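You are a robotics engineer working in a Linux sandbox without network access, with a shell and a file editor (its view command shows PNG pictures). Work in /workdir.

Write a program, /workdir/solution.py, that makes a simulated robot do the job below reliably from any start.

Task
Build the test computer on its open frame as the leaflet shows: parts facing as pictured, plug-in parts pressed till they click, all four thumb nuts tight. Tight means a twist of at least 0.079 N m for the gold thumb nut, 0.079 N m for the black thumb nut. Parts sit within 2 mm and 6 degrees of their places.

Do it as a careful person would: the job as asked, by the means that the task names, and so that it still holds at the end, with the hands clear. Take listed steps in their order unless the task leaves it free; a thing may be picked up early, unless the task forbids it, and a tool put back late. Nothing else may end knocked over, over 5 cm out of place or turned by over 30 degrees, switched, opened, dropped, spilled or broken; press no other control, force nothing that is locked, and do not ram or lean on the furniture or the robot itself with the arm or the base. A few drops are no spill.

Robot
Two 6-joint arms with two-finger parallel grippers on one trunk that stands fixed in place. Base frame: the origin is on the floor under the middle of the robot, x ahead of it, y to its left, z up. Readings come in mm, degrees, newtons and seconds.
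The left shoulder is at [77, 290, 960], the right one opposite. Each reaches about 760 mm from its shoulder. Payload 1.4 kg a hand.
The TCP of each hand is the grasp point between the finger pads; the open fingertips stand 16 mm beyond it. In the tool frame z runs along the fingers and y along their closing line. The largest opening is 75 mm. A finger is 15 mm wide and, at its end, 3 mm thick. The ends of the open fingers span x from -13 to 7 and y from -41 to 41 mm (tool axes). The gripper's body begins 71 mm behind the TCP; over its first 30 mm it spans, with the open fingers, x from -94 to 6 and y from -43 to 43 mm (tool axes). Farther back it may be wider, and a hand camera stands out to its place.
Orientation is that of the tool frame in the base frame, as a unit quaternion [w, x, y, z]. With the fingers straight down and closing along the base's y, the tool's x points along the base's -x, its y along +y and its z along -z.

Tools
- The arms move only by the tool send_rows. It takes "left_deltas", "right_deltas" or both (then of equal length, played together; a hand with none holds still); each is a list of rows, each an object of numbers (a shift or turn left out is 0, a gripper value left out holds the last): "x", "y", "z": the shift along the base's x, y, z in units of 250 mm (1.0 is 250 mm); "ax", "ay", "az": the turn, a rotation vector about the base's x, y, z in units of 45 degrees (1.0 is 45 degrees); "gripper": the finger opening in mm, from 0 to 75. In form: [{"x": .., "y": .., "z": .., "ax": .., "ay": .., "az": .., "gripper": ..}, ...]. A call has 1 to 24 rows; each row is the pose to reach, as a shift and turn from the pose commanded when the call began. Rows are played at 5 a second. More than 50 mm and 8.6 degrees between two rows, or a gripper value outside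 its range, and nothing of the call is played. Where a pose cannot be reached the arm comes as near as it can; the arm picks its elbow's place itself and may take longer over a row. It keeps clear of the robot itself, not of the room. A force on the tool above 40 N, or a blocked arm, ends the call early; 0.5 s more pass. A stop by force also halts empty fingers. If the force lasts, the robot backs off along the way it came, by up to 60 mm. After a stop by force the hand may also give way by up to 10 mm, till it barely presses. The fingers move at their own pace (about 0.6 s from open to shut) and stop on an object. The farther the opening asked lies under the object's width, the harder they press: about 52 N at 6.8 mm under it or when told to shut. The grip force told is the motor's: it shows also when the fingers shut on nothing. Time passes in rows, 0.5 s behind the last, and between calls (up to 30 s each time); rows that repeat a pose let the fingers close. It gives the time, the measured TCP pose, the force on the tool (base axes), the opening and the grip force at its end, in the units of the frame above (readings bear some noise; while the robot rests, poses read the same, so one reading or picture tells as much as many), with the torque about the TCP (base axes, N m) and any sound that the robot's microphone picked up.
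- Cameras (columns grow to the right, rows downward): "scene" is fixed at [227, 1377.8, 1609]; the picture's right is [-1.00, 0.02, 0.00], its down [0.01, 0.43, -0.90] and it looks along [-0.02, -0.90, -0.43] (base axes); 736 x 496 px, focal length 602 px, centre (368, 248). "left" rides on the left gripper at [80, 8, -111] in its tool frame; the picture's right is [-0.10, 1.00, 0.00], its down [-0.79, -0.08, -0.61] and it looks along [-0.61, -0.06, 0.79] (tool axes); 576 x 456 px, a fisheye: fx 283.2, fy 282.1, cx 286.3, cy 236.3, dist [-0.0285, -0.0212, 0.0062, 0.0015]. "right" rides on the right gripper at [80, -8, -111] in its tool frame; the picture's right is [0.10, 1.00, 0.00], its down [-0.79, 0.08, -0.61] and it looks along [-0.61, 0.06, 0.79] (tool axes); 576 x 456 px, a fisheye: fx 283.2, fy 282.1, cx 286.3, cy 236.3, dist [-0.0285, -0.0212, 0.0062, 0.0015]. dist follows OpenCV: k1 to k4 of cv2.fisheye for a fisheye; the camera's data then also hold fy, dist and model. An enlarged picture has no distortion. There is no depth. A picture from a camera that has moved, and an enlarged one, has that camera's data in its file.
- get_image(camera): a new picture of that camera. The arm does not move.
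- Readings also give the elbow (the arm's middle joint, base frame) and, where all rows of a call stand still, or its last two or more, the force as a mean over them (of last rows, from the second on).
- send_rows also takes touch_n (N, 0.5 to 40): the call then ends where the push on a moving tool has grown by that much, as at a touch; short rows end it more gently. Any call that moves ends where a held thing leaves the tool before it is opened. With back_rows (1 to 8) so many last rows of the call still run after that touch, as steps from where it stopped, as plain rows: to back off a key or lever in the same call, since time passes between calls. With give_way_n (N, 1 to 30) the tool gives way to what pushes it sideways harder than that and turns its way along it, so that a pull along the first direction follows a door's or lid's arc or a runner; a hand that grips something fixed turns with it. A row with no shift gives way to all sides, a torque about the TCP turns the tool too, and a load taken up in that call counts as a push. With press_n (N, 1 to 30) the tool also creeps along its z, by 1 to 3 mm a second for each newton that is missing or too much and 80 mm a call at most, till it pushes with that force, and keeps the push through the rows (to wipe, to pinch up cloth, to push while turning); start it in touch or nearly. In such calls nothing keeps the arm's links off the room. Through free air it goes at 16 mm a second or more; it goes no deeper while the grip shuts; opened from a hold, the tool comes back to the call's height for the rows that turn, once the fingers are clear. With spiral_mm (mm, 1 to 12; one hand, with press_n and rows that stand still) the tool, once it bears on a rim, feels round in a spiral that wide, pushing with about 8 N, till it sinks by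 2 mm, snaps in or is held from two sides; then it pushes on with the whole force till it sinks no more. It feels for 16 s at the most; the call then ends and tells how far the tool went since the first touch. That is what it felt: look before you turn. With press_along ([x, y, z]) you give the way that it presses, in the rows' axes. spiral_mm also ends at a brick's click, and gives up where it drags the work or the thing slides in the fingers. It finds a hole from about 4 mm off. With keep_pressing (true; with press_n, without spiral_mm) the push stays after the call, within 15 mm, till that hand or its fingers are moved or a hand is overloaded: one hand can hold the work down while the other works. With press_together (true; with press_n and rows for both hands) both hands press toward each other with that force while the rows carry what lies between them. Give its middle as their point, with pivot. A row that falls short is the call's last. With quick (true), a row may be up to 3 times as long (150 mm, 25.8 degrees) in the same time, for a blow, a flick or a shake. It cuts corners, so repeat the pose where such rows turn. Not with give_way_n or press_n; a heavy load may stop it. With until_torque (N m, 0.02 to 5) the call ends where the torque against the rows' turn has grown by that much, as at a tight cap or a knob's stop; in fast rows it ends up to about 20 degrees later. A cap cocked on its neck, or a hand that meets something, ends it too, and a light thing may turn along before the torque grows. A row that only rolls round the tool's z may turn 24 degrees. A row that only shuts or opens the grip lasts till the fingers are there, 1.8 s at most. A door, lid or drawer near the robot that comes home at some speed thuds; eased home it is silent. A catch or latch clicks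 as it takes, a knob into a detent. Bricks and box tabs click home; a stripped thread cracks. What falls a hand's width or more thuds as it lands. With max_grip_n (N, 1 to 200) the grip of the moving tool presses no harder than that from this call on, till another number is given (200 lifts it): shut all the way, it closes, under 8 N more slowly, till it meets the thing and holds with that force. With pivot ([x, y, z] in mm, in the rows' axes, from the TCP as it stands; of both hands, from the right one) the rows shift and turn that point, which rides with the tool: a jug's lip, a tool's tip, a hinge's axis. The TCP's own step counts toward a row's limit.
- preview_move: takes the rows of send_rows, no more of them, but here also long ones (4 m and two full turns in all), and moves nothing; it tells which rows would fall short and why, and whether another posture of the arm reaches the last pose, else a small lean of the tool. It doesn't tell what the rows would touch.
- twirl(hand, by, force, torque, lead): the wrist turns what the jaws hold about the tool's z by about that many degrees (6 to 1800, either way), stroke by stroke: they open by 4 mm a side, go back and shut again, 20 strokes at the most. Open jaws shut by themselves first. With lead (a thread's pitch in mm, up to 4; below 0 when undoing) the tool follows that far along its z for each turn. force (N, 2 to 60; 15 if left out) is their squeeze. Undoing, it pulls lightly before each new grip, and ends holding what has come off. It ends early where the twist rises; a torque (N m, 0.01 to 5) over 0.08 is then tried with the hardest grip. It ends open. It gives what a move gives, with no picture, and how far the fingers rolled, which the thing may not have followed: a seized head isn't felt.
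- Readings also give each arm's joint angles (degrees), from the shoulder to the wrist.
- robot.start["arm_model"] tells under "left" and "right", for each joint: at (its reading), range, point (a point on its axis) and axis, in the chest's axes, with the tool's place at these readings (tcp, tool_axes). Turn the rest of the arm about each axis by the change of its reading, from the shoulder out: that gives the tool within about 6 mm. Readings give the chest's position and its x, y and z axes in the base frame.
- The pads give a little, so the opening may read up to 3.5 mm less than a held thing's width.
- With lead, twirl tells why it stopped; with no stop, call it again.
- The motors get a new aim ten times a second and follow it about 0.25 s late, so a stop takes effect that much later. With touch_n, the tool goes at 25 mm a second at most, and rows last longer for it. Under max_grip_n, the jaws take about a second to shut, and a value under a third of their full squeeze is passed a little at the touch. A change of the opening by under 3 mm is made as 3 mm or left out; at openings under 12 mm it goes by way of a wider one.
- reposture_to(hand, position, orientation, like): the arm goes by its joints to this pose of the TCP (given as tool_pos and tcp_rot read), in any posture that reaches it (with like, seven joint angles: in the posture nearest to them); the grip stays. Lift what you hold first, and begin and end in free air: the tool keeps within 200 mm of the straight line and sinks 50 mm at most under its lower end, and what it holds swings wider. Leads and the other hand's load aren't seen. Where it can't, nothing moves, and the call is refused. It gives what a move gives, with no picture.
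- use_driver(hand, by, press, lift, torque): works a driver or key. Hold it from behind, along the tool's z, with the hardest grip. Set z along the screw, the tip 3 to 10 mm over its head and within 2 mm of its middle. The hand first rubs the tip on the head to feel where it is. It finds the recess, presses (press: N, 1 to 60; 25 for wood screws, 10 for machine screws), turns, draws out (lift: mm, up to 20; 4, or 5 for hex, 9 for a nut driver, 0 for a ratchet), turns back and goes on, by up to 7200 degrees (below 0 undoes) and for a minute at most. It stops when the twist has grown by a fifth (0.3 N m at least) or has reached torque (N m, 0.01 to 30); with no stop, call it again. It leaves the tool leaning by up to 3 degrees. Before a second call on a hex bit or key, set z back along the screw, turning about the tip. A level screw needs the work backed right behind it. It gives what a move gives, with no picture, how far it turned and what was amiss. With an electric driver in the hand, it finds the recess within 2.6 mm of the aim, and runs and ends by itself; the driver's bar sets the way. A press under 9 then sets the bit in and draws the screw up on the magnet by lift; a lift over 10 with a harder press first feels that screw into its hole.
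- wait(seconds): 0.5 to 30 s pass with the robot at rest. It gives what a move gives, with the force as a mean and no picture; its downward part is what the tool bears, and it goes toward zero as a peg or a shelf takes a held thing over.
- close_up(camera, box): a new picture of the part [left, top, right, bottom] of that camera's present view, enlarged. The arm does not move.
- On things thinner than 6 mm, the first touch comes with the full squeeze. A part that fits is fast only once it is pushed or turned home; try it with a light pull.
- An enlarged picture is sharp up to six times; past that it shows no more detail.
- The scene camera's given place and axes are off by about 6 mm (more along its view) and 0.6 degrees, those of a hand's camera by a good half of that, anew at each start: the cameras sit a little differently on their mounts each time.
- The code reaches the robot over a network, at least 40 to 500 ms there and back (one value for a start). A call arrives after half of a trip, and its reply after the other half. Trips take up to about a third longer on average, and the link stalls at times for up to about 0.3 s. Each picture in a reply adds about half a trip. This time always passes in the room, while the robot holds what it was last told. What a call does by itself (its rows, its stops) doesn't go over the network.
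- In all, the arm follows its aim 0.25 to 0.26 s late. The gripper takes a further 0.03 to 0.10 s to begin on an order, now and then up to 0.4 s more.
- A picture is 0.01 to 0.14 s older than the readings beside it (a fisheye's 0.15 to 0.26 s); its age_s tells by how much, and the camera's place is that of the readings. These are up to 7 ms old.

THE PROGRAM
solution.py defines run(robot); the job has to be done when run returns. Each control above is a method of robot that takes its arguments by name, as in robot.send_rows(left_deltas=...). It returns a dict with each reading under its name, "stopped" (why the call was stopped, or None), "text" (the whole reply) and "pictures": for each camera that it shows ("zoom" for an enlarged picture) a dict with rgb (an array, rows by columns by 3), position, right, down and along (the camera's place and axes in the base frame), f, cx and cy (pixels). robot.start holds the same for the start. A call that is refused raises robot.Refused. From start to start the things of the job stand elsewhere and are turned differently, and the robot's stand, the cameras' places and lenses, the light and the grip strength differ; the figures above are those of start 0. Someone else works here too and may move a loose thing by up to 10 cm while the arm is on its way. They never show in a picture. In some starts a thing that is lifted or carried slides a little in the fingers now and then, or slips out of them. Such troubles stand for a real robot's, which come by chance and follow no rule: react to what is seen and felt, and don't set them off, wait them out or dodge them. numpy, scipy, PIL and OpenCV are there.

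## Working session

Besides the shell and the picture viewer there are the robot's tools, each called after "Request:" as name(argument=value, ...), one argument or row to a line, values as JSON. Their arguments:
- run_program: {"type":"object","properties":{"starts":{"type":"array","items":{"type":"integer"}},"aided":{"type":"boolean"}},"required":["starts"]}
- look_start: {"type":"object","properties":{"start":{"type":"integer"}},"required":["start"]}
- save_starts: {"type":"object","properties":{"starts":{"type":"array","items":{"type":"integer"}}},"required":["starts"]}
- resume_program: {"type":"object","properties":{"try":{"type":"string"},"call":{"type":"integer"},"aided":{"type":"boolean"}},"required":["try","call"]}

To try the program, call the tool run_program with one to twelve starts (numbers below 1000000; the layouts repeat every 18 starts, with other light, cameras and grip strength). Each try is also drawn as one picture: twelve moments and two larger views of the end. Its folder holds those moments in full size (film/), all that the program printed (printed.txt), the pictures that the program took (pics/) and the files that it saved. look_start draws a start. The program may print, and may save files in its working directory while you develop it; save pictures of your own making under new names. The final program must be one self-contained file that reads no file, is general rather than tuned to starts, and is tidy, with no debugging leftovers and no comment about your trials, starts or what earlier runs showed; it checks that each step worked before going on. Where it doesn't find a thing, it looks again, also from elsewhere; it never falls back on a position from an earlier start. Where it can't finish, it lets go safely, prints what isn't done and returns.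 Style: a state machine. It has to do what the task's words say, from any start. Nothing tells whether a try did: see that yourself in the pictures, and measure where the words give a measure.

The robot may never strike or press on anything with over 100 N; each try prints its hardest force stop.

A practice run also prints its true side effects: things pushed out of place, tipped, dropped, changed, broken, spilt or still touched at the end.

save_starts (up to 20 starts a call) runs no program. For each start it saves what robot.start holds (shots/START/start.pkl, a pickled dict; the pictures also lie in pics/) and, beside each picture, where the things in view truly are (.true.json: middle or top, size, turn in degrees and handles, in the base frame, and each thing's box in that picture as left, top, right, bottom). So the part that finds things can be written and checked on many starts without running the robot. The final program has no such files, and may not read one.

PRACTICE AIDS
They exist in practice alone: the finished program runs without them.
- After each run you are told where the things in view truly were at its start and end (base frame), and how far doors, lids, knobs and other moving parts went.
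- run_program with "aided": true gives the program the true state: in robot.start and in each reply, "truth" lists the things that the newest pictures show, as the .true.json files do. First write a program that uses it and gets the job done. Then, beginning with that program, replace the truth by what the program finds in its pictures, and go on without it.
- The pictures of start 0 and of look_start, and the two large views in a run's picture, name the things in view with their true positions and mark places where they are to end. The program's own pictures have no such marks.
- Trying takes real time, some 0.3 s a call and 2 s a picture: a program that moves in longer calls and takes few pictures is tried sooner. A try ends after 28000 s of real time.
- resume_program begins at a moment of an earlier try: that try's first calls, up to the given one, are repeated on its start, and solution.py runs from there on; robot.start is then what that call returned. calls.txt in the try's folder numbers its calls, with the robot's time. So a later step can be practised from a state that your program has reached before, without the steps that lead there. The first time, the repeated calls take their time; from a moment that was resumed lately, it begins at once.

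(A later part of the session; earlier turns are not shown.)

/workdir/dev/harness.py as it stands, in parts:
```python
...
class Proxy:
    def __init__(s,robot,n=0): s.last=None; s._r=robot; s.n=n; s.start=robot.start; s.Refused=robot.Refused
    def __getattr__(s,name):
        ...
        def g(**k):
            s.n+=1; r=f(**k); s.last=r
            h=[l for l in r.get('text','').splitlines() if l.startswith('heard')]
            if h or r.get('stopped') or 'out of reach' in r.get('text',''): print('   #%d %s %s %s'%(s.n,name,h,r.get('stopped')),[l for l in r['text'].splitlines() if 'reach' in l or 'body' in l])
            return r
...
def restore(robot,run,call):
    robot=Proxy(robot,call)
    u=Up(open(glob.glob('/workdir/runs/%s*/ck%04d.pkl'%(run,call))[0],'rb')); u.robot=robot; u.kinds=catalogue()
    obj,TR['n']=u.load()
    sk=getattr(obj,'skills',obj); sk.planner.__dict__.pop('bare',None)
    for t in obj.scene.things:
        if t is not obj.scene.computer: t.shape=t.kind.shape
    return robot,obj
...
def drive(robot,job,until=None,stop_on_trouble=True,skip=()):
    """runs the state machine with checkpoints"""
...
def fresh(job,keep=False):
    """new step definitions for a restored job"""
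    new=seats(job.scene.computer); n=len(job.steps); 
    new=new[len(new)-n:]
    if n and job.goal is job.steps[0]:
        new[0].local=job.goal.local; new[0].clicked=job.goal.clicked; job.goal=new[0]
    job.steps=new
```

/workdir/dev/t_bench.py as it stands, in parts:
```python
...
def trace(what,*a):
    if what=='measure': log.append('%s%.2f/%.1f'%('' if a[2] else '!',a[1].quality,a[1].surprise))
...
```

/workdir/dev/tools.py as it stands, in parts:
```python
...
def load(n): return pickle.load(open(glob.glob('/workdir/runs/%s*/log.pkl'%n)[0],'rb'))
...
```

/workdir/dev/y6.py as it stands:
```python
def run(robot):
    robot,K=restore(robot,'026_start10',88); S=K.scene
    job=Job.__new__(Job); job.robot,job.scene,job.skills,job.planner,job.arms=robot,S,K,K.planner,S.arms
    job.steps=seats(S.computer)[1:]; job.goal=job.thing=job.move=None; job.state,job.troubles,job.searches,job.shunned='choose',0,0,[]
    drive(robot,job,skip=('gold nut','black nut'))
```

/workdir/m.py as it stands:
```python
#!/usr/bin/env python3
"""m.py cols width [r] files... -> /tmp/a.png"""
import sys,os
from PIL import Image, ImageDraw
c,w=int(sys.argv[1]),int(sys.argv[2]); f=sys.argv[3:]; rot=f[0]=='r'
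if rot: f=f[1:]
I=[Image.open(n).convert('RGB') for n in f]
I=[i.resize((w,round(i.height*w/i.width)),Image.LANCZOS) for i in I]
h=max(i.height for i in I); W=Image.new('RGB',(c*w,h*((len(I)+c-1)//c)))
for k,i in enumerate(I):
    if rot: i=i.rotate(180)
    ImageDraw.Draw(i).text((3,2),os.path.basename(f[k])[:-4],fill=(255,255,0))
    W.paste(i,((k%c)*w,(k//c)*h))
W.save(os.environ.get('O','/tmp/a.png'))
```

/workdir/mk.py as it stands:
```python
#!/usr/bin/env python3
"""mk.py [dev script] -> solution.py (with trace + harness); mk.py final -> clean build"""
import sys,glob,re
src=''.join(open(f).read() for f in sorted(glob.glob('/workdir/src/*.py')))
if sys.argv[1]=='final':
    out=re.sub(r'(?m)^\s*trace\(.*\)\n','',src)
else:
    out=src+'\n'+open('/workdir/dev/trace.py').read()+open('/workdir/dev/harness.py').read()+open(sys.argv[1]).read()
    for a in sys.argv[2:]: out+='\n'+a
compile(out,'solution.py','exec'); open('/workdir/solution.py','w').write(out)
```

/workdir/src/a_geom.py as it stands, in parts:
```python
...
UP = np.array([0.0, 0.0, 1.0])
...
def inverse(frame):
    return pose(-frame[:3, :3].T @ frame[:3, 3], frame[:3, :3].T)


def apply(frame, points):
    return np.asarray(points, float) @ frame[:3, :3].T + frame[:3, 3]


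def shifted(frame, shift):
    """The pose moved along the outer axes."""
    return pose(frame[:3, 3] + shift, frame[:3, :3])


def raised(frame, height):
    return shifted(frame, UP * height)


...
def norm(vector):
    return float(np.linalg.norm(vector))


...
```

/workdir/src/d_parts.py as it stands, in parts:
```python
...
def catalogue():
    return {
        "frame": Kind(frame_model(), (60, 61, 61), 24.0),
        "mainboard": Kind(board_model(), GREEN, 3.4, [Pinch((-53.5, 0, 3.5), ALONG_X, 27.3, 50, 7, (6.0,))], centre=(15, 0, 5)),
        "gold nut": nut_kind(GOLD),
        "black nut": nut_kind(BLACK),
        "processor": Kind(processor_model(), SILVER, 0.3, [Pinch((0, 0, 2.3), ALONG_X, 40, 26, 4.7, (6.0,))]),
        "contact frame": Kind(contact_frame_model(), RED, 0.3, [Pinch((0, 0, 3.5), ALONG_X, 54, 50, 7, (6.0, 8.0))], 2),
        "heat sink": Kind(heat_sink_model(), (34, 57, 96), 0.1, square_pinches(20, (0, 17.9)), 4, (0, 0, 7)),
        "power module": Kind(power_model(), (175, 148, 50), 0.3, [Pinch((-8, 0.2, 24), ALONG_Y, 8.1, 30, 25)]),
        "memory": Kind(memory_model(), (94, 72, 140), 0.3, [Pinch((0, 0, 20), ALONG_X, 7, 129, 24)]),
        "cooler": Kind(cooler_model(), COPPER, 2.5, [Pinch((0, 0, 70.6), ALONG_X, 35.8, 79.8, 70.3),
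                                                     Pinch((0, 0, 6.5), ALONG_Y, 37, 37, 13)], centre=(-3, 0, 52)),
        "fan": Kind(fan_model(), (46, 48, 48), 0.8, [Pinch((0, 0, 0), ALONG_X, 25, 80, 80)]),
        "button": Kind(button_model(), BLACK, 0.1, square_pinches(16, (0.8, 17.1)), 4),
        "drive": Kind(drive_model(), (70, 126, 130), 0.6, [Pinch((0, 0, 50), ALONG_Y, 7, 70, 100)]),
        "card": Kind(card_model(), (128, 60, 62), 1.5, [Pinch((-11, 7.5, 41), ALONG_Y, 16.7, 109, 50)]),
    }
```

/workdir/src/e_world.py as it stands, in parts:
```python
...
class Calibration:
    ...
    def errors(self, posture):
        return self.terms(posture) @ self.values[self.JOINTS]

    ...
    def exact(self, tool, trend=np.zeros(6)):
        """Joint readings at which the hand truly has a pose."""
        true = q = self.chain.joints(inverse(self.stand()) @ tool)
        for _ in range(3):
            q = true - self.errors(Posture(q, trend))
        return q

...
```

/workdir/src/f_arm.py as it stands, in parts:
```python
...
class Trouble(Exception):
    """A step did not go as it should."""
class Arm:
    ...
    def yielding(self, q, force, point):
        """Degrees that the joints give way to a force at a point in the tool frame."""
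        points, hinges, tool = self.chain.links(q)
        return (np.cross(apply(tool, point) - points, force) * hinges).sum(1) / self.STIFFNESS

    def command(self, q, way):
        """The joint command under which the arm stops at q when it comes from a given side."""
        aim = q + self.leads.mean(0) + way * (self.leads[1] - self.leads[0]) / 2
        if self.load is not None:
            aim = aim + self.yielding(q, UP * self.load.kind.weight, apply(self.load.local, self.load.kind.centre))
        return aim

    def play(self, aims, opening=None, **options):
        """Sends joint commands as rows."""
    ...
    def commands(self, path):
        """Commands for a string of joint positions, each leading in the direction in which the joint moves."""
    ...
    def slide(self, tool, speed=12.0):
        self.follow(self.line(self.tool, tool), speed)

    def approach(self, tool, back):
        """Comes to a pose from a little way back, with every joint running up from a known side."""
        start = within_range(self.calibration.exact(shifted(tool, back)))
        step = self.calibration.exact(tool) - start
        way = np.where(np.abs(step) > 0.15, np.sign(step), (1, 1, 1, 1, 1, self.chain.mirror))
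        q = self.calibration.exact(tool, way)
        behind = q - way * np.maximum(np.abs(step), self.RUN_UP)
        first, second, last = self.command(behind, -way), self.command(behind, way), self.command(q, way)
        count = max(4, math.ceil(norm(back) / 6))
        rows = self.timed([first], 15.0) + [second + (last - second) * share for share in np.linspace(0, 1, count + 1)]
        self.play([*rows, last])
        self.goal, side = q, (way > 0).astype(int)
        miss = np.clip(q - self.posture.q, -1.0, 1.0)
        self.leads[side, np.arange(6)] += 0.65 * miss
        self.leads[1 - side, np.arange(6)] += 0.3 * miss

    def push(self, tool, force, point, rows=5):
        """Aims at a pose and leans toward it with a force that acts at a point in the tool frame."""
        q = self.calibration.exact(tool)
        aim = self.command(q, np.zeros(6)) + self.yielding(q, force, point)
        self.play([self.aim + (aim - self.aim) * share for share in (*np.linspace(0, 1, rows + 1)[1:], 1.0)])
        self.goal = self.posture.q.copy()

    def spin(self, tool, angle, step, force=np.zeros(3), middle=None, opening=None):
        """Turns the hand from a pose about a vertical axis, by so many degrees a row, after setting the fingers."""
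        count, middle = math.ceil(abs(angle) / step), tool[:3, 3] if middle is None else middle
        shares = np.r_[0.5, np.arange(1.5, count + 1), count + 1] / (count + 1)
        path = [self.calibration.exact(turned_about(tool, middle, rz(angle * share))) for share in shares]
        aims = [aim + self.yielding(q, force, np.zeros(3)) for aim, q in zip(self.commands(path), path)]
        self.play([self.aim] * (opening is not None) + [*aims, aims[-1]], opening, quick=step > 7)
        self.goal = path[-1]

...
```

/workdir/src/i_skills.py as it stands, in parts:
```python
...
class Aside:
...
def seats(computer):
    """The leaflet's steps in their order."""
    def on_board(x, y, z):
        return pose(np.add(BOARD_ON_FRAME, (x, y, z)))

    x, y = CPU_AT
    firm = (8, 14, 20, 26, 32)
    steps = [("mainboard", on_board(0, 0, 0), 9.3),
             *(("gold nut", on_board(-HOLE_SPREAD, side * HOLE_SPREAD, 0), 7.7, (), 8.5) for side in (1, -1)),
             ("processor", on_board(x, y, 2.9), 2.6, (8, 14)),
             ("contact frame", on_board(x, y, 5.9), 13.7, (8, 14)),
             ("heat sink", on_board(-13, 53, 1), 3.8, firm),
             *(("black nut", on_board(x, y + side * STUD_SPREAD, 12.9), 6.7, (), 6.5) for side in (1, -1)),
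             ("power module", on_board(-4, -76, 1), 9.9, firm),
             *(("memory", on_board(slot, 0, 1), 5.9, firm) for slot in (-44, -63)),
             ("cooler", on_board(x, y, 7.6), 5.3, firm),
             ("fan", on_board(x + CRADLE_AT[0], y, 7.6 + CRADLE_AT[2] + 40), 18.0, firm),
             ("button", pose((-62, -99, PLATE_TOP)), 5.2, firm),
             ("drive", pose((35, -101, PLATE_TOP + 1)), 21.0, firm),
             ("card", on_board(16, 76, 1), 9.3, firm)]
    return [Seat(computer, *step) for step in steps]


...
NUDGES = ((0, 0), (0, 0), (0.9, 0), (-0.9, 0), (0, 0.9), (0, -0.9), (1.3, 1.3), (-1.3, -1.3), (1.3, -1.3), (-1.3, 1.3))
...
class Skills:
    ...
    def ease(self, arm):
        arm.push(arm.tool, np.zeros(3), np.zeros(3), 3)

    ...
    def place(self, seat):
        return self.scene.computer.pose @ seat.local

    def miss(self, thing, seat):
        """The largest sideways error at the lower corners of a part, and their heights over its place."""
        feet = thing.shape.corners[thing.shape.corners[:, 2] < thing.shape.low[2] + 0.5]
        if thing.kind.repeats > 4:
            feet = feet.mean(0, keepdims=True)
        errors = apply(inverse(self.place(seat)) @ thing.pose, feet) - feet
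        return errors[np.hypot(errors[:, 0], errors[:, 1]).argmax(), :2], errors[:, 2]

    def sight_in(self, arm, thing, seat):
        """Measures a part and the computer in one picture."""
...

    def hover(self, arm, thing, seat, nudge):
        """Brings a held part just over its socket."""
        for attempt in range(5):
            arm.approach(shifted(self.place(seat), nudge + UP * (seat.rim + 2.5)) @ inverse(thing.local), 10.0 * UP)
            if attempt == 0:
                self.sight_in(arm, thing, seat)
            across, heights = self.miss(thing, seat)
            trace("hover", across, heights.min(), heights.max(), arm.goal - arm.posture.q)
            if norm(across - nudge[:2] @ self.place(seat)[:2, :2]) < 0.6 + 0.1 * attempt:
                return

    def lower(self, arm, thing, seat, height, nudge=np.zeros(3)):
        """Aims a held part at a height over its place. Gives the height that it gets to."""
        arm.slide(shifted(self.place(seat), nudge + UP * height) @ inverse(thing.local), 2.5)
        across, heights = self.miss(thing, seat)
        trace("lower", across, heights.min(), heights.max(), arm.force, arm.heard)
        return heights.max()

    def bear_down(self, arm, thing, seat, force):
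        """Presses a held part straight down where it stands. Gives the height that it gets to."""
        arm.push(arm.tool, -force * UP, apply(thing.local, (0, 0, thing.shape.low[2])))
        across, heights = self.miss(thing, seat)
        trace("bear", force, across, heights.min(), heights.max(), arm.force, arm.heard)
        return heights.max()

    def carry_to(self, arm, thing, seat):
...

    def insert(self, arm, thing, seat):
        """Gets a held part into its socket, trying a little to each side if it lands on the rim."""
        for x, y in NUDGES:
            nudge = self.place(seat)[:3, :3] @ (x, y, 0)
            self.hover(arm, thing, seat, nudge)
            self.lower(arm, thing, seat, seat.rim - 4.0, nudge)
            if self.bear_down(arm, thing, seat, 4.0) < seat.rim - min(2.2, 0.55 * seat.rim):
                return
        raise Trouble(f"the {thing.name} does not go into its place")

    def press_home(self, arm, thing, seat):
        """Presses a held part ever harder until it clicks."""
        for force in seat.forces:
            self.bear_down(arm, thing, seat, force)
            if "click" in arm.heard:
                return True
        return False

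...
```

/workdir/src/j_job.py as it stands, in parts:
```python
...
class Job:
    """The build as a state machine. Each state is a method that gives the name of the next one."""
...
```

Request:
resume_program(
  try="026_start10",
  call=88,
)

```text
start 10: the program ran to its end; ended at 232 s after 63 calls; force stops 0; side effects: wpc cpu is still touched; picture: runs/035_start10/film.png
truly, at the start (base frame, mm): open test frame middle [507.0, 146.0, 756.0], turned -88.0 degrees; bare mainboard middle [515.0, 395.0, 776.0], turned -90.0 degrees; desktop processor middle [365.0, 455.0, 758.0], turned -90.0 degrees; contact frame middle [365.0, 360.0, 759.0], turned -90.0 degrees; gold thumb nut middle [434.0, 0.0, 747.0], turned -12.0 degrees; black thumb nut middle [321.0, 263.0, 747.0], turned -99.0 degrees; purple memory module middle [349.0, -110.0, 760.0], turned -90.0 degrees; gold thumb nut middle [364.0, 230.0, 747.0], turned -158.0 degrees; black thumb nut middle [362.0, 23.0, 747.0], turned 85.0 degrees; purple memory module middle [390.0, -110.0, 760.0], turned -90.0 degrees; chipset heat sink middle [312.0, 23.0, 749.0], turned -159.0 degrees; start button module middle [341.0, 128.0, 748.0], turned -52.0 degrees; plug-in power module middle [370.0, -227.0, 763.0], turned -90.0 degrees; tower cooler middle [577.0, -315.0, 767.0], turned 15.0 degrees; cooler fan middle [507.0, -39.0, 784.0], turned -54.0 degrees; slim graphics card middle [515.0, -230.0, 783.0], turned -90.0 degrees
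truly, at the end (base frame, mm): open test frame middle [507.0, 146.0, 756.0], turned -88.0 degrees; bare mainboard middle [507.0, 166.0, 777.0], turned -88.0 degrees; desktop processor middle [523.0, 156.0, 771.0], turned -88.0 degrees; contact frame middle [365.0, 360.0, 759.0], turned -90.0 degrees; gold thumb nut middle [434.0, 0.0, 747.0], turned -12.0 degrees; black thumb nut middle [321.0, 263.0, 747.0], turned -99.0 degrees; purple memory module middle [349.0, -110.0, 760.0], turned -90.0 degrees; gold thumb nut middle [364.0, 230.0, 747.0], turned -158.0 degrees; black thumb nut middle [362.0, 23.0, 747.0], turned 85.0 degrees; purple memory module middle [390.0, -110.0, 760.0], turned -90.0 degrees; chipset heat sink middle [312.0, 23.0, 749.0], turned -159.0 degrees; start button module middle [341.0, 128.0, 748.0], turned -52.0 degrees; plug-in power module middle [370.0, -227.0, 763.0], turned -90.0 degrees; tower cooler middle [577.0, -315.0, 767.0], turned 15.0 degrees; cooler fan middle [507.0, -39.0, 784.0], turned -54.0 degrees; slim graphics card middle [515.0, -230.0, 783.0], turned -90.0 degrees
     ok  q0.76 s0.85 c0.69 n596 su0.2 tw[-0.  0.  0.  0.  0. -0.] @[484.9 108.9 770.6]
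hover [ 0.33 -0.91] 5.44 5.53 [ 0.06  0.12 -0.13  0.23  0.07  0.42]
lower [ 0.35 -0.65] 2.01 2.32 [-0.9 -0.5  2.9] 
bear 4.0 [-0.18 -0.64] 1.82 2.12 [-1.5  0.5  3.2] 
060 meas frame         ok  q0.65 s0.66 c0.64 n244 su1.3 tw[ 0.2  0.4 -0.1 -0.  -0.   0. ] @[469.  101.4 740. ]
061 meas processor     ok  q0.75 s0.80 c0.70 n603 su0.3 tw[ 0.   0.  -0.1  0.  -0.   0. ] @[485.3 110.  770.6]
hover [0.72 0.16] 5.23 5.81 [ 0.1   0.75 -1.35  1.09  0.52  0.26]
hover [2.4  1.98] 4.88 5.19 [-0.02 -0.28  0.52 -0.27 -0.34 -0.15]
hover [-0.52  2.27] 3.67 3.83 [ 0.06  0.23 -0.77  0.36  0.06  0.17]
hover [2.77 0.77] 6.21 6.58 [0.08 0.13 0.06 0.22 0.21 0.28]
hover [0.86 1.35] 5.58 5.9 [-0.14  0.33 -0.49  0.18 -0.27 -0.42]
lower [3.58 0.19] 2.64 3.04 [-0.7  0.   1.5] 
bear 4.0 [3.88 0.63] 2.64 2.95 [-0.4  0.2  3.2] 
062 meas frame         ok  q0.65 s0.67 c0.63 n238 su1.3 tw[-0.3 -0.4  0.1 -0.   0.  -0. ] @[468.6 100.7 740.2]
063 meas processor     ok  q0.76 s0.86 c0.66 n596 su0.5 tw[-0.   0.1  0.   0.1  0.  -0. ] @[485.2 108.3 771.8]
hover [ 0.58 -1.51] 6.46 6.85 [ 0.1   0.23 -0.07  0.29  0.25  0.02]
hover [-1.24 -1.46] 4.36 4.63 [ 0.08 -0.28  0.4  -0.22  0.23  0.18]
lower [-1.28 -1.49] 2.61 2.76 [-2.1  1.1  3.1] 
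bear 4.0 [-1.68 -2.04] 2.61 2.87 [-0.5  0.2  3.4] 
064 meas frame         ok  q0.66 s0.67 c0.65 n244 su0.7 tw[ 0.2 -0.2  0.2 -0.  -0.  -0. ] @[469.  100.8 740.3]
065 meas processor     ok  q0.75 s0.85 c0.67 n619 su0.3 tw[-0.   0.   0.   0.1 -0.  -0. ] @[486.  108.4 770.3]
hover [ 1.39 -1.45] 5.06 5.38 [-0.11  0.18 -0.27  0.29 -0.26  0.26]
lower [ 1.95 -2.04] 2.4 2.45 [-1.2  0.7  1.7] 
bear 4.0 [ 2.34 -2.14] 2.44 2.52 [1.2 0.  4.8] 
066 meas frame         ok  q0.64 s0.64 c0.65 n246 su0.8 tw[ 0.3  0.1 -0.1  0.  -0.   0. ] @[469.2 101.1 740. ]
067 meas processor     ok  q0.76 s0.84 c0.69 n597 su0.4 tw[ 0.  -0.1 -0.  -0.1  0.  -0. ] @[481.6 109.7 769.8]
hover [-3.12  0.24] 4.5 4.92 [-0.11 -0.15  0.17 -0.31  0.16  0.07]
hover [-3.27  1.91] 2.82 3.18 [-0.03 -0.12 -0.28  0.02 -0.06  0.15]
hover [0.31 1.57] 5.11 5.43 [ 0.08  0.13 -0.21  0.49 -0.05  0.12]
hover [-2.42  1.61] 3.51 3.72 [-0.09 -0.04 -0.28  0.08 -0.17 -0.31]
hover [-2.84  1.67] 3.74 4.09 [ 0.03 -0.32  0.33 -0.52  0.17 -0.2 ]
lower [0.18 0.85] 2.92 3.15 [0.  0.1 1.4] 
bear 4.0 [0.21 0.9 ] 2.96 3.26 [1.4 0.4 2.8] 
Trouble in 'deliver': the processor does not go into its place
== checkpoint 151 recover processor t=232 real=167
```

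```bash
cd /workdir && head -60 runs/035_start10/printed.txt | cut -c1-150; cd runs/035_start10; ../../m.py 4 400 m048.jpg m050.jpg m051.jpg m052.jpg m053.jpg m055.jpg m061.jpg m067.jpg
```

```text
choose processor pick left 4.99 53.4 [[  0.     0.26  -0.96]
 [327.21 405.31 771.72]]
== checkpoint 88 pick processor t=0 real=0
044 meas processor     ok  q0.74 s0.77 c0.70 n895 su1.1 tw[-0.7 -0.2 -0.1 -0.6  0.1 -0.1] @[326.5 408.8 755.9]
045 meas processor     ok  q0.68 s0.75 c0.62 n945 su0.8 tw[-0.1 -0.2  0.4  0.1  0.1 -0. ] @[327.  409.  756.4]
close_on miss [0.2  1.43 2.26]
close_on miss [-0.81  1.05 -0.44]
gripped 38.7 40.0
choose processor deliver left 2.63 49.4 [[ -0.02   0.26  -0.97]
 [484.7  107.12 781.43]]
== checkpoint 98 deliver processor t=125 real=18
046 meas frame         ok  q0.67 s0.70 c0.65 n265 su1.6 tw[ 0.8 -1.5 -0.4 -0.2 -0.1 -0.3] @[469.5  99.8 739.8]
047 meas processor     ok  q0.75 s0.85 c0.66 n561 su0.4 tw[ 0.  -0.3 -0.1  0.3 -0.1  0.1] @[485.5 113.  784.7]
048 meas frame         ok  q0.65 s0.66 c0.64 n232 su1.1 tw[ 0.4 -0.1  0.3  0.  -0.1 -0. ] @[469.2 101.1 740.4]
049 meas processor     ok  q0.73 s0.77 c0.69 n608 su0.2 tw[-0.  -0.   0.1  0.1  0.   0. ] @[484.9 109.3 768.4]
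hover [ 0.28 -0.49] 3.11 3.35 [-0.02  0.21 -0.77  0.97  0.01  0.2 ]
lower [ 0.59 -0.63] 1.49 1.58 [-3.   0.2 -0.3] 
bear 4.0 [ 0.39 -1.16] 1.86 2.02 [-1.1  0.2  2.4] 
050 meas frame         ok  q0.66 s0.66 c0.66 n250 su0.8 tw[-0.1 -0.2 -0.2  0.   0.  -0. ] @[468.7 101.  739.9]
051 meas processor     ok  q0.76 s0.83 c0.69 n613 su0.4 tw[-0.  -0.1  0.   0.   0.1  0. ] @[483.2 110.3 769.5]
hover [-1.43  0.66] 4.31 4.33 [-0.    0.5  -1.2   0.75 -0.01  0.08]
hover [ 0.45 -0.16] 6.42 6.53 [ 0.04 -0.17  0.64 -0.52  0.05  0.24]
lower [ 1.17 -0.09] 1.73 1.84 [ 0.6 -0.2  3.8] 
bear 4.0 [ 0.45 -0.73] 1.55 1.62 [-1.  -0.2  2.4] 
052 meas frame         ok  q0.66 s0.67 c0.65 n234 su1.6 tw[-0.2  0.1  0.5  0.   0.  -0. ] @[468.6 101.3 740.6]
053 meas processor     ok  q0.72 s0.74 c0.70 n626 su0.7 tw[-0.1 -0.3  0.3  0.1 -0.1  0. ] @[484.9 109.6 767.3]
hover [0.4  0.09] 1.93 1.99 [ 0.01  0.04 -0.74  0.66  0.06 -0.22]
lower [ 1.09 -0.19] 1.8 1.93 [-1.2 -0.8  1.9] 
bear 4.0 [ 0.38 -0.26] 1.34 1.52 [-1.4  0.8  1.5] 
054 meas frame         ok  q0.65 s0.66 c0.65 n247 su1.9 tw[ 0.1 -0.5 -0.3 -0.  -0.  -0. ] @[468.9 100.6 739.8]
055 meas processor     ok  q0.74 s0.81 c0.68 n589 su0.4 tw[-0.  -0.1  0.1 -0.1  0.1  0. ] @[484.  109.4 772.6]
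hover [-0.65 -0.21] 7.38 7.49 [-0.02  0.05  0.38 -0.33  0.06  0.17]
lower [ 0.3  -0.33] 1.78 1.99 [0.9 0.7 2.2] 
bear 4.0 [-0.09 -0.43] 1.71 1.88 [0.  0.2 2.8] 
056 meas frame         ok  q0.65 s0.65 c0.66 n256 su1.1 tw[ 0.1  0.2 -0.4  0.  -0.   0. ] @[468.9 101.3 739.7]
057 meas processor     ok  q0.71 s0.78 c0.65 n588 su0.4 tw[ 0.   0.  -0.1 -0.   0.  -0. ] @[483.6 110.7 770.2]
hover [-1.07  1.06] 5.1 5.23 [-0.01  0.55 -1.11  0.74 -0.04  0.08]
hover [0.14 0.48] 4.82 5.12 [-0.08 -0.62  1.17 -0.98 -0.02 -0.46]
lower [ 4.65 -0.93] 2.41 3.22 [ 1.3 -1.   2.6] 
bear 4.0 [ 4.54 -0.14] 2.41 3.24 [-0.9  0.1  2. ] 
058 meas frame         ok  q0.65 s0.66 c0.65 n236 su0.5 tw[ 0.2 -0.1  0.1  0.  -0.  -0. ] @[469.1 101.  740.1]
059 meas processor     ok  q0.76 s0.85 c0.69 n596 su0.2 tw[-0.  0.  0.  0.  0. -0.] @[484.9 108.9 770.6]
hover [ 0.33 -0.91] 5.44 5.53 [ 0.06  0.12 -0.13  0.23  0.07  0.42]
lower [ 0.35 -0.65] 2.01 2.32 [-0.9 -0.5  2.9] 
bear 4.0 [-0.18 -0.64] 1.82 2.12 [-1.5  0.5  3.2] 
060 meas frame         ok  q0.65 s0.66 c0.64 n244 su1.3 tw[ 0.2  0.4 -0.1 -0.  -0.   0. ] @[469.  101.4 740. ]
061 meas processor     ok  q0.75 s0.80 c0.70 n603 su0.3 tw[ 0.   0.  -0.1  0.  -0.   0. ] @[485.3 110.  770.6]
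hover [0.72 0.16] 5.23 5.81 [ 0.1   0.75 -1.35  1.09  0.52  0.26]
hover [2.4  1.98] 4.88 5.19 [-0.02 -0.28  0.52 -0.27 -0.34 -0.15]
hover [-0.52  2.27] 3.67 3.83 [ 0.06  0.23 -0.77  0.36  0.06  0.17]
hover [2.77 0.77] 6.21 6.58 [0.08 0.13 0.06 0.22 0.21 0.28]
hover [0.86 1.35] 5.58 5.9 [-0.14  0.33 -0.49  0.18 -0.27 -0.42]
lower [3.58 0.19] 2.64 3.04 [-0.7  0.   1.5] 
bear 4.0 [3.88 0.63] 2.64 2.95 [-0.4  0.2  3.2] 
062 meas frame         ok  q0.65 s0.67 c0.63 n238 su1.3 tw[-0.3 -0.4  0.1 -0.   0.  -0. ] @[468.6 100.7 740.2]
063 meas processor     ok  q0.76 s0.86 c0.66 n596 su0.5 tw[-0.   0.1  0.   0.1  0.  -0. ] @[485.2 108.3 771.8]
hover [ 0.58 -1.51] 6.46 6.85 [ 0.1   0.23 -0.07  0.29  0.25  0.02]
hover [-1.24 -1.46] 4.36 4.63 [ 0.08 -0.28  0.4  -0.22  0.23  0.18]
lower [-1.28 -1.49] 2.61 2.76 [-2.1  1.1  3.1] 
bear 4.0 [-1.68 -2.04] 2.61 2.87 [-0.5  0.2  3.4] 
```

View /tmp/a.png

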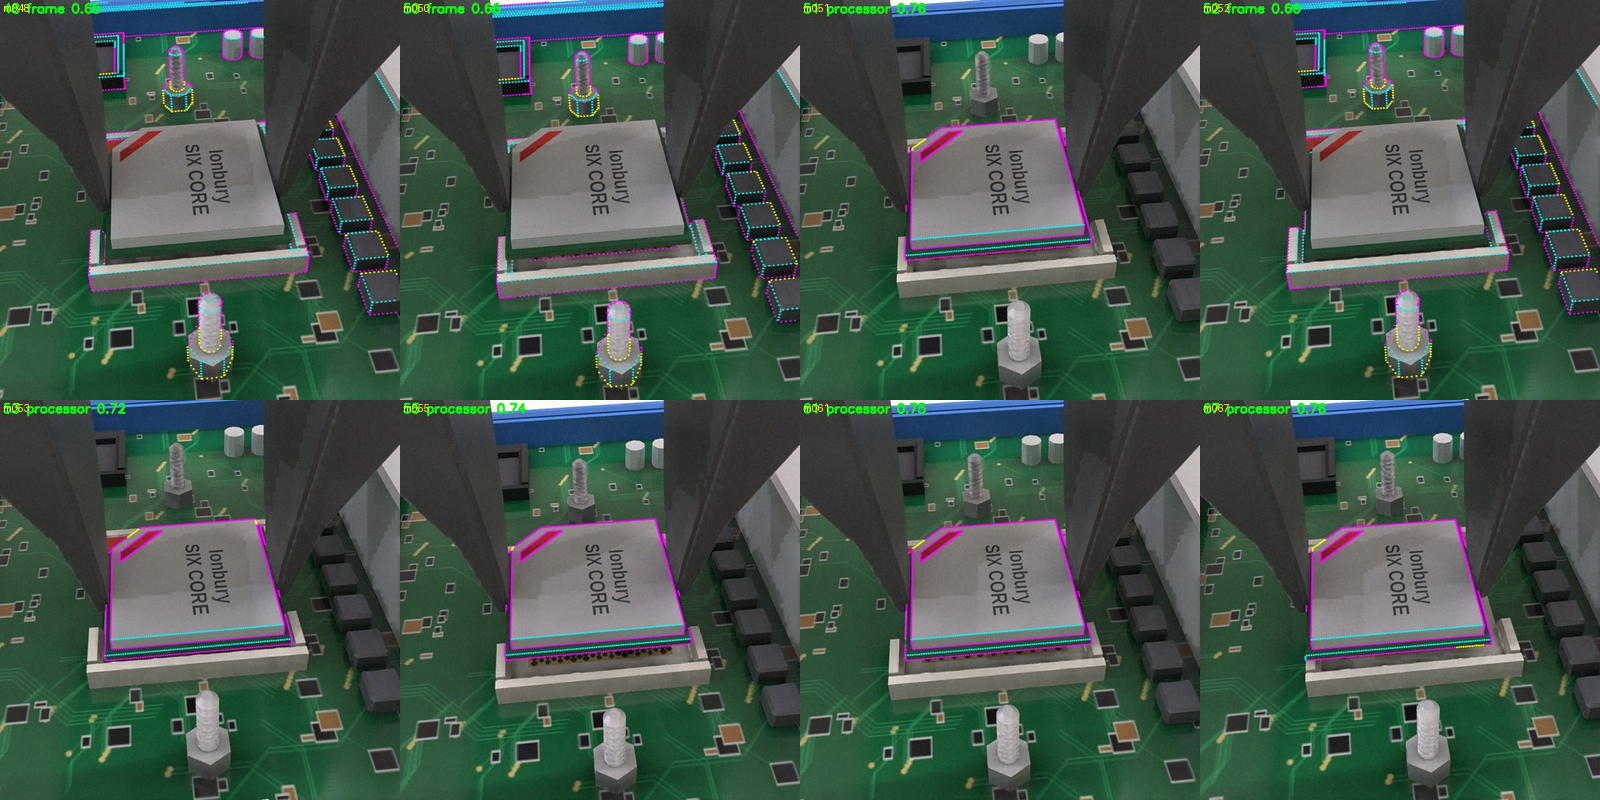

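```bash
cd /workdir && python3 - <<'EOF'
s=open('src/f_arm.py').read()
s=s.replace('''        self.leads[side, np.arange(6)] += 0.65 * miss
        self.leads[1 - side, np.arange(6)] += 0.3 * miss
''','''        self.leads[side, np.arange(6)] += 0.4 * miss
        self.leads[1 - side, np.arange(6)] += 0.2 * miss
''')
s=s.replace('''    def spin(self''','''    def stir(self, tool, radius, force, point):
        """Presses down at a pose while going round it in ever smaller circles."""
        angles = np.radians(np.arange(0, 22 * 50, 50))
        ways = np.c_[np.cos(angles), np.sin(angles), 0 * angles]
        sizes = np.linspace(1.0, 0.25, len(ways))
        path = [self.calibration.exact(shifted(tool, radius * size * way)) for size, way in zip(sizes, ways)]
        forces = [force * (0.25 * size * np.cross(UP, way) - UP) for size, way in zip(sizes, ways)]
        aims = [aim + self.yielding(q, load, point) for aim, q, load in zip(self.commands(path), path, forces)]
        q = self.calibration.exact(tool)
        self.play([*aims, *[self.command(q, np.zeros(6)) + self.yielding(q, -force * UP, point)] * 2])
        self.goal = self.posture.q.copy()

    def spin(self''')
open('src/f_arm.py','w').write(s)
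s=open('src/d_parts.py').read()
s=s.replace("ALONG_X, 40, 26, 4.7, (6.0,))","ALONG_X, 40, 26, 4.7, (4.4,))")
open('src/d_parts.py','w').write(s)
s=open('src/i_skills.py').read()
a=s.index("    def hover("); b=s.index("    def lower(")
s=s[:a]+'''    def hover(self, arm, thing, seat):
        """Brings a held part just over its socket."""
        for attempt in range(4):
            arm.approach(raised(self.place(seat), seat.rim + 2.5) @ inverse(thing.local), 10.0 * UP)
            if attempt == 0:
                self.sight_in(arm, thing, seat)
            across, heights = self.miss(thing, seat)
            trace("hover", across, heights.min(), heights.max(), arm.goal - arm.posture.q)
            if norm(across) < 1.0 + 0.2 * attempt:
                return

'''+s[b:]
s=s.replace('''    def lower(self, arm, thing, seat, height, nudge=np.zeros(3)):
        """Aims a held part at a height over its place. Gives the height that it gets to."""
        arm.slide(shifted(self.place(seat), nudge + UP * height) @ inverse(thing.local), 2.5)
        across, heights = self.miss(thing, seat)
        trace("lower", across, heights.min(), heights.max(), arm.force, arm.heard)
        return heights.max()
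''','''    def lower(self, arm, thing, seat, height):
        """Aims a held part at a height over its place."""
        arm.slide(raised(self.place(seat), height) @ inverse(thing.local), 2.5)
        trace("lower", *self.miss(thing, seat), arm.force, arm.heard)
''')
s=s.replace('''        """Presses a held part straight down where it stands. Gives the height that it gets to."""
        arm.push(arm.tool, -force * UP, apply(thing.local, (0, 0, thing.shape.low[2])))
        across, heights = self.miss(thing, seat)
        trace("bear", force, across, heights.min(), heights.max(), arm.force, arm.heard)
        return heights.max()
''','''        """Presses a held part straight down where it stands."""
        arm.push(arm.tool, -force * UP, apply(thing.local, (0, 0, thing.shape.low[2])))
        trace("bear", force, *self.miss(thing, seat), arm.force, arm.heard)

    def inside(self, thing, seat):
        across, heights = self.miss(thing, seat)
        return norm(across) < 2.2 and heights.max() < seat.rim - min(2.2, 0.4 * seat.rim)
''')
a=s.index("    def insert("); b=s.index("    def press_home(")
s=s[:a]+'''    def insert(self, arm, thing, seat):
        """Gets a held part into its socket, feeling round for it if it lands on the rim."""
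        for radius in (1.5, 2.0, 2.0, 2.5, 3.0):
            self.hover(arm, thing, seat)
            self.lower(arm, thing, seat, seat.rim - 3.0)
            if not self.inside(thing, seat):
                self.bear_down(arm, thing, seat, 4.0)
            if not self.inside(thing, seat):
                foot = apply(thing.local, (0, 0, thing.shape.low[2]))
                arm.stir(raised(self.place(seat), seat.rim - 1.0) @ inverse(thing.local), radius, 4.0, foot)
                trace("stir", *self.miss(thing, seat), arm.force, arm.heard)
            if self.inside(thing, seat):
                return
        raise Trouble(f"the {thing.name} does not go into its place")

'''+s[b:]
s=s.replace('''        for x, y in NUDGES:
            nudge = self.place(seat)[:3, :3] @ (x, y, 0)
            self.hover(arm, thing, seat, nudge)
            self.lower(arm, thing, seat, seat.rim - 4.0, nudge)
            self.bear_down(arm, thing, seat, 4.0)
''','''        for _ in range(3):
            self.insert(arm, thing, seat)
''')
import re
s=re.sub(r"NUDGES = .*\n","",s)
s=s.replace('''        return errors[np.hypot(errors[:, 0], errors[:, 1]).argmax(), :2], errors[:, 2]''','''        return errors[np.hypot(errors[:, 0], errors[:, 1]).argmax(), :2], np.array([errors[:, 2].min(), errors[:, 2].max()])''')
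s=s.replace("and their heights over its place","and their least and greatest height")
open('src/i_skills.py','w').write(s)
EOF
./mk.py dev/y6.py
```

```text
(no output)
```

Request:
resume_program(
  try="026_start10",
  call=88,
)

```text
start 10: the program crashed; ended at 154 s after 25 calls; force stops 0; side effects: none; picture: runs/036_start10/film.png
truly, at the start (base frame, mm): open test frame middle [507.0, 146.0, 756.0], turned -88.0 degrees; bare mainboard middle [515.0, 395.0, 776.0], turned -90.0 degrees; desktop processor middle [365.0, 455.0, 758.0], turned -90.0 degrees; contact frame middle [365.0, 360.0, 759.0], turned -90.0 degrees; gold thumb nut middle [434.0, 0.0, 747.0], turned -12.0 degrees; black thumb nut middle [321.0, 263.0, 747.0], turned -99.0 degrees; purple memory module middle [349.0, -110.0, 760.0], turned -90.0 degrees; gold thumb nut middle [364.0, 230.0, 747.0], turned -158.0 degrees; black thumb nut middle [362.0, 23.0, 747.0], turned 85.0 degrees; purple memory module middle [390.0, -110.0, 760.0], turned -90.0 degrees; chipset heat sink middle [312.0, 23.0, 749.0], turned -159.0 degrees; start button module middle [341.0, 128.0, 748.0], turned -52.0 degrees; plug-in power module middle [370.0, -227.0, 763.0], turned -90.0 degrees; tower cooler middle [577.0, -315.0, 767.0], turned 15.0 degrees; cooler fan middle [507.0, -39.0, 784.0], turned -54.0 degrees; slim graphics card middle [515.0, -230.0, 783.0], turned -90.0 degrees
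truly, at the end (base frame, mm): open test frame middle [507.0, 146.0, 756.0], turned -88.0 degrees; bare mainboard middle [507.0, 166.0, 777.0], turned -88.0 degrees; desktop processor middle [524.0, 155.0, 768.0], turned -88.0 degrees; contact frame middle [365.0, 360.0, 759.0], turned -90.0 degrees; gold thumb nut middle [434.0, 0.0, 747.0], turned -12.0 degrees; black thumb nut middle [321.0, 263.0, 747.0], turned -99.0 degrees; purple memory module middle [349.0, -110.0, 760.0], turned -90.0 degrees; gold thumb nut middle [364.0, 230.0, 747.0], turned -158.0 degrees; black thumb nut middle [362.0, 23.0, 747.0], turned 85.0 degrees; purple memory module middle [390.0, -110.0, 760.0], turned -90.0 degrees; chipset heat sink middle [312.0, 23.0, 749.0], turned -159.0 degrees; start button module middle [341.0, 128.0, 748.0], turned -52.0 degrees; plug-in power module middle [370.0, -227.0, 763.0], turned -90.0 degrees; tower cooler middle [577.0, -315.0, 767.0], turned 15.0 degrees; cooler fan middle [507.0, -39.0, 784.0], turned -54.0 degrees; slim graphics card middle [515.0, -230.0, 783.0], turned -90.0 degrees
oose processor pick left 3.93 53.4 [[  0.     0.    -1.  ]
 [327.21 408.91 772.25]]
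== checkpoint 88 pick processor t=0 real=0
044 meas processor     ok  q0.77 s0.75 c0.79 n938 su1.0 tw[-0.4 -1.   0.1 -0.6  0.1 -0. ] @[326.8 407.9 756.1]
045 meas processor     ok  q0.69 s0.74 c0.65 n970 su0.6 tw[-0.1 -0.4  0.1 -0.   0.1 -0.1] @[327.1 408.5 756.2]
close_on miss [-0.44  1.35  1.99]
close_on miss [-0.49  1.3  -0.27]
gripped 38.7 40.0
choose processor deliver left 3.44 45.4 [[ -0.     0.01  -1.  ]
 [484.58 110.39 780.67]]
== checkpoint 98 deliver processor t=125 real=18
046 meas frame         ok  q0.63 s0.61 c0.66 n289 su2.2 tw[ 1.4 -2.1 -0.1 -0.2 -0.2 -0.3] @[470.2  99.2 740. ]
047 meas processor     ok  q0.75 s0.84 c0.67 n550 su0.4 tw[ 0.   0.3  0.2 -0.3  0.1  0.1] @[483.7 111.8 784.3]
048 meas frame         ok  q0.61 s0.62 c0.60 n348 su1.1 tw[ 0.1 -0.3  0.2  0.   0.  -0. ] @[469.  100.7 740.2]
049 meas processor     ok  q0.65 s0.74 c0.57 n619 su0.2 tw[-0.  -0.1  0.1 -0.1  0.  -0. ] @[485.  109.9 767.5]
hover [0.25 0.45] 2.25 2.42 [-0.   -0.11 -0.44  0.72 -0.11  0.07]
lower [ 0.85 -0.31] [2.16 2.33] [-1.9  1.7 -0.2] 
bear 4.0 [ 0.57 -0.3 ] [1.61 1.75] [ 0.6 -0.3  3.8] 
stir [0.27 0.38] [1.23 1.3 ] [-1.1  0.5  2. ] 
lower [0.59 0.15] [1.36 1.58] [-0.1 -0.6  2.3] 
bear 8 [0.21 1.19] [0.89 0.92] [ 0.1 -0.1  6.9] 
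bear 14 [-0.78  1.65] [-0.15 -0.02] [ 0.1 -0.5 13.3] 
== checkpoint 111 check processor t=153 real=56
050 meas frame         ok  q0.57 s0.63 c0.52 n489 su1.4 tw[ 0.9 -0.5 -0.2 -0.  -0.1  0.1] @[469.9 100.4 739.9]
051 meas processor     ok  q0.77 s0.83 c0.70 n660 su2.1 tw[-0.4 -0.7 -2.5 -0.1 -0.3 -0.2] @[485.  109.3 765.8]
inspect [ 0.2  -0.58] 1.32 1.76
choose contact frame pick left 3.57 67.4 [[  0.03   0.    -1.  ]
 [326.85 314.06 773.3 ]]
Traceback (most recent call last):
  File "solution.py", line 2533, in run
    drive(robot,job,skip=('gold nut','black nut'))
    ~~~~~^^^^^^^^^^^^^^^^^^^^^^^^^^^^^^^^^^^^^^^^^
  File "solution.py", line 2517, in drive
    if st not in('choose',): save(robot,job,'%s %s t=%.0f real=%.0f'%(st,job.thing and job.thing.name,robot.last['t'] if robot.last else 0,time.time()-t0))
                                                                                                      ~~~~~~~~~~^^^^^
KeyError: 't'
```

```bash
cd /workdir && sed -i "s/robot.last\['t'\] if robot.last else 0/robot.t/; s/robot.last\['t'\]/robot.t/; s/s.last=None; s._r=robot;/s.t=0; s._r=robot;/; s/s.last=r\$/s.t=r.get('t',s.t)/" dev/harness.py && grep -n "s.t" dev/harness.py | head -4; cd runs/036_start10; ls pics | tail -3; ../../m.py 3 600 m050.jpg m051.jpg r pics/$(ls pics | grep png | tail -1)
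```

```text
3:    def __init__(s,robot,n=0): s.t=0; s._r=robot; s.n=n; s.start=robot.start; s.Refused=robot.Refused
8:            s.n+=1; r=f(**k); s.t=r.get('t',s.t)
48:    """runs the state machine with checkpoints"""
53:        if st not in('choose',): save(robot,job,'%s %s t=%.0f real=%.0f'%(st,job.thing and job.thing.name,robot.t,time.time()-t0))
125_zoom.png
138_zoom.json
138_zoom.pngTraceback (most recent call last):
  File "/workdir/runs/036_start10/../../m.py", line 7, in <module>
    I=[Image.open(n).convert('RGB') for n in f]
       ~~~~~~~~~~^^^
    fp = builtins.open(filename, "rb")
FileNotFoundError: [Errno 2] No such file or directory: 'r'
```

View /tmp/a.png

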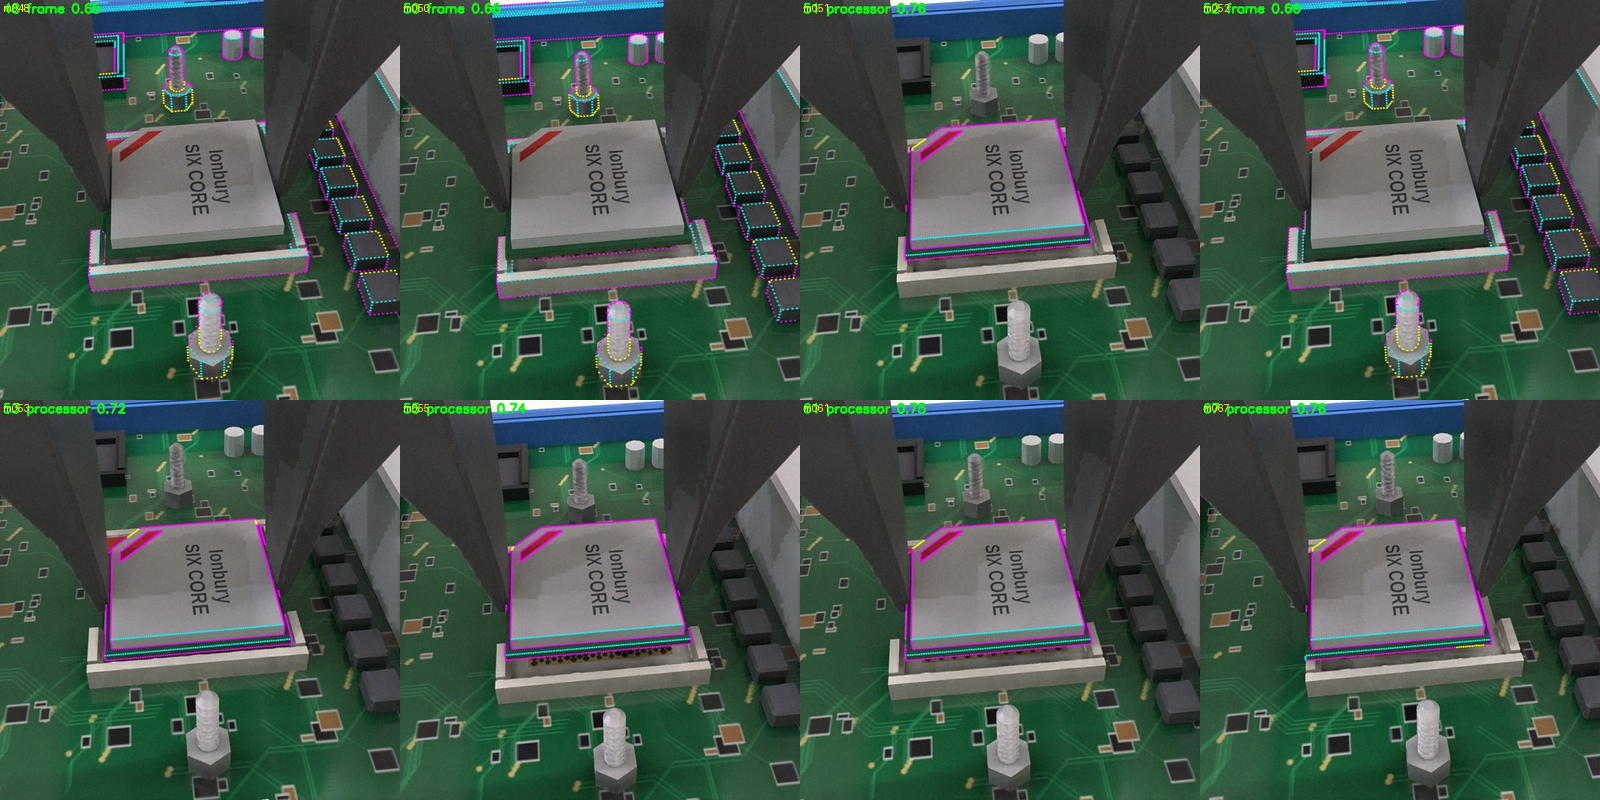

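```bash
cd /workdir/runs/036_start10; ../../m.py 2 700 m050.jpg m051.jpg
```

```text
(no output)
```

View /tmp/a.png

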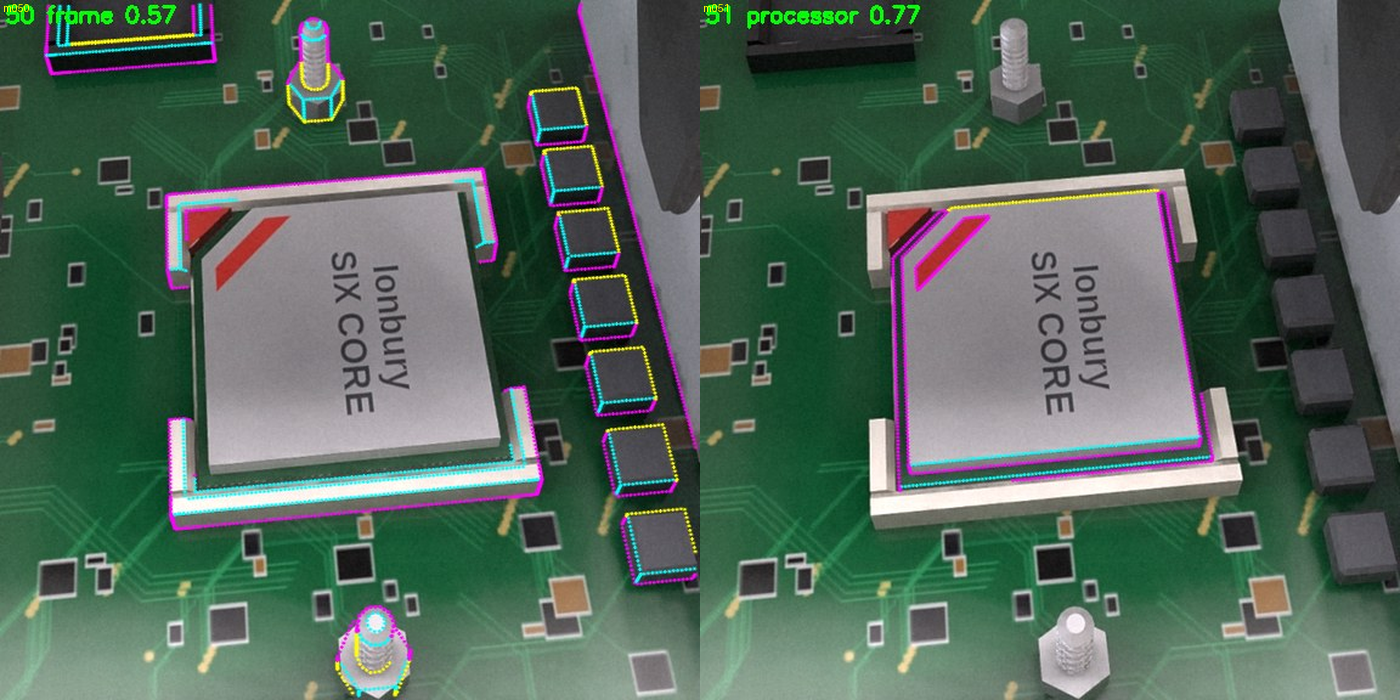

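```bash
cd /workdir && python3 - <<'EOF'
s=open('src/i_skills.py').read()
s=s.replace('("processor", on_board(x, y, 2.9), 2.6, (8, 14))','("processor", on_board(x, y, 3.4), 2.4)')
s=s.replace("arm.push(arm.tool, np.zeros(3), np.zeros(3), 3)","arm.push(arm.tool, -2.0 * UP, apply(arm.load.local, arm.load.shape.middle), 3)")
open('src/i_skills.py','w').write(s)
EOF
cat > dev/go.py <<'EOF'
OPT={}
def run(robot):
    if 'at' in OPT:
        robot,job=restore(robot,*OPT['at']); fresh(job)
        if 'state' in OPT: job.state=OPT['state']
        if 'prep' in OPT: OPT['prep'](job)
    else:
        robot=Proxy(robot); job=Job(robot)
    drive(robot,job,until=OPT.get('until'),stop_on_trouble=OPT.get('stop',False),skip=OPT.get('skip',()))
EOF
./mk.py dev/go.py "OPT.update(at=('036_start10',111),stop=True,skip=('gold nut','black nut'))"
```

```text
(no output)
```

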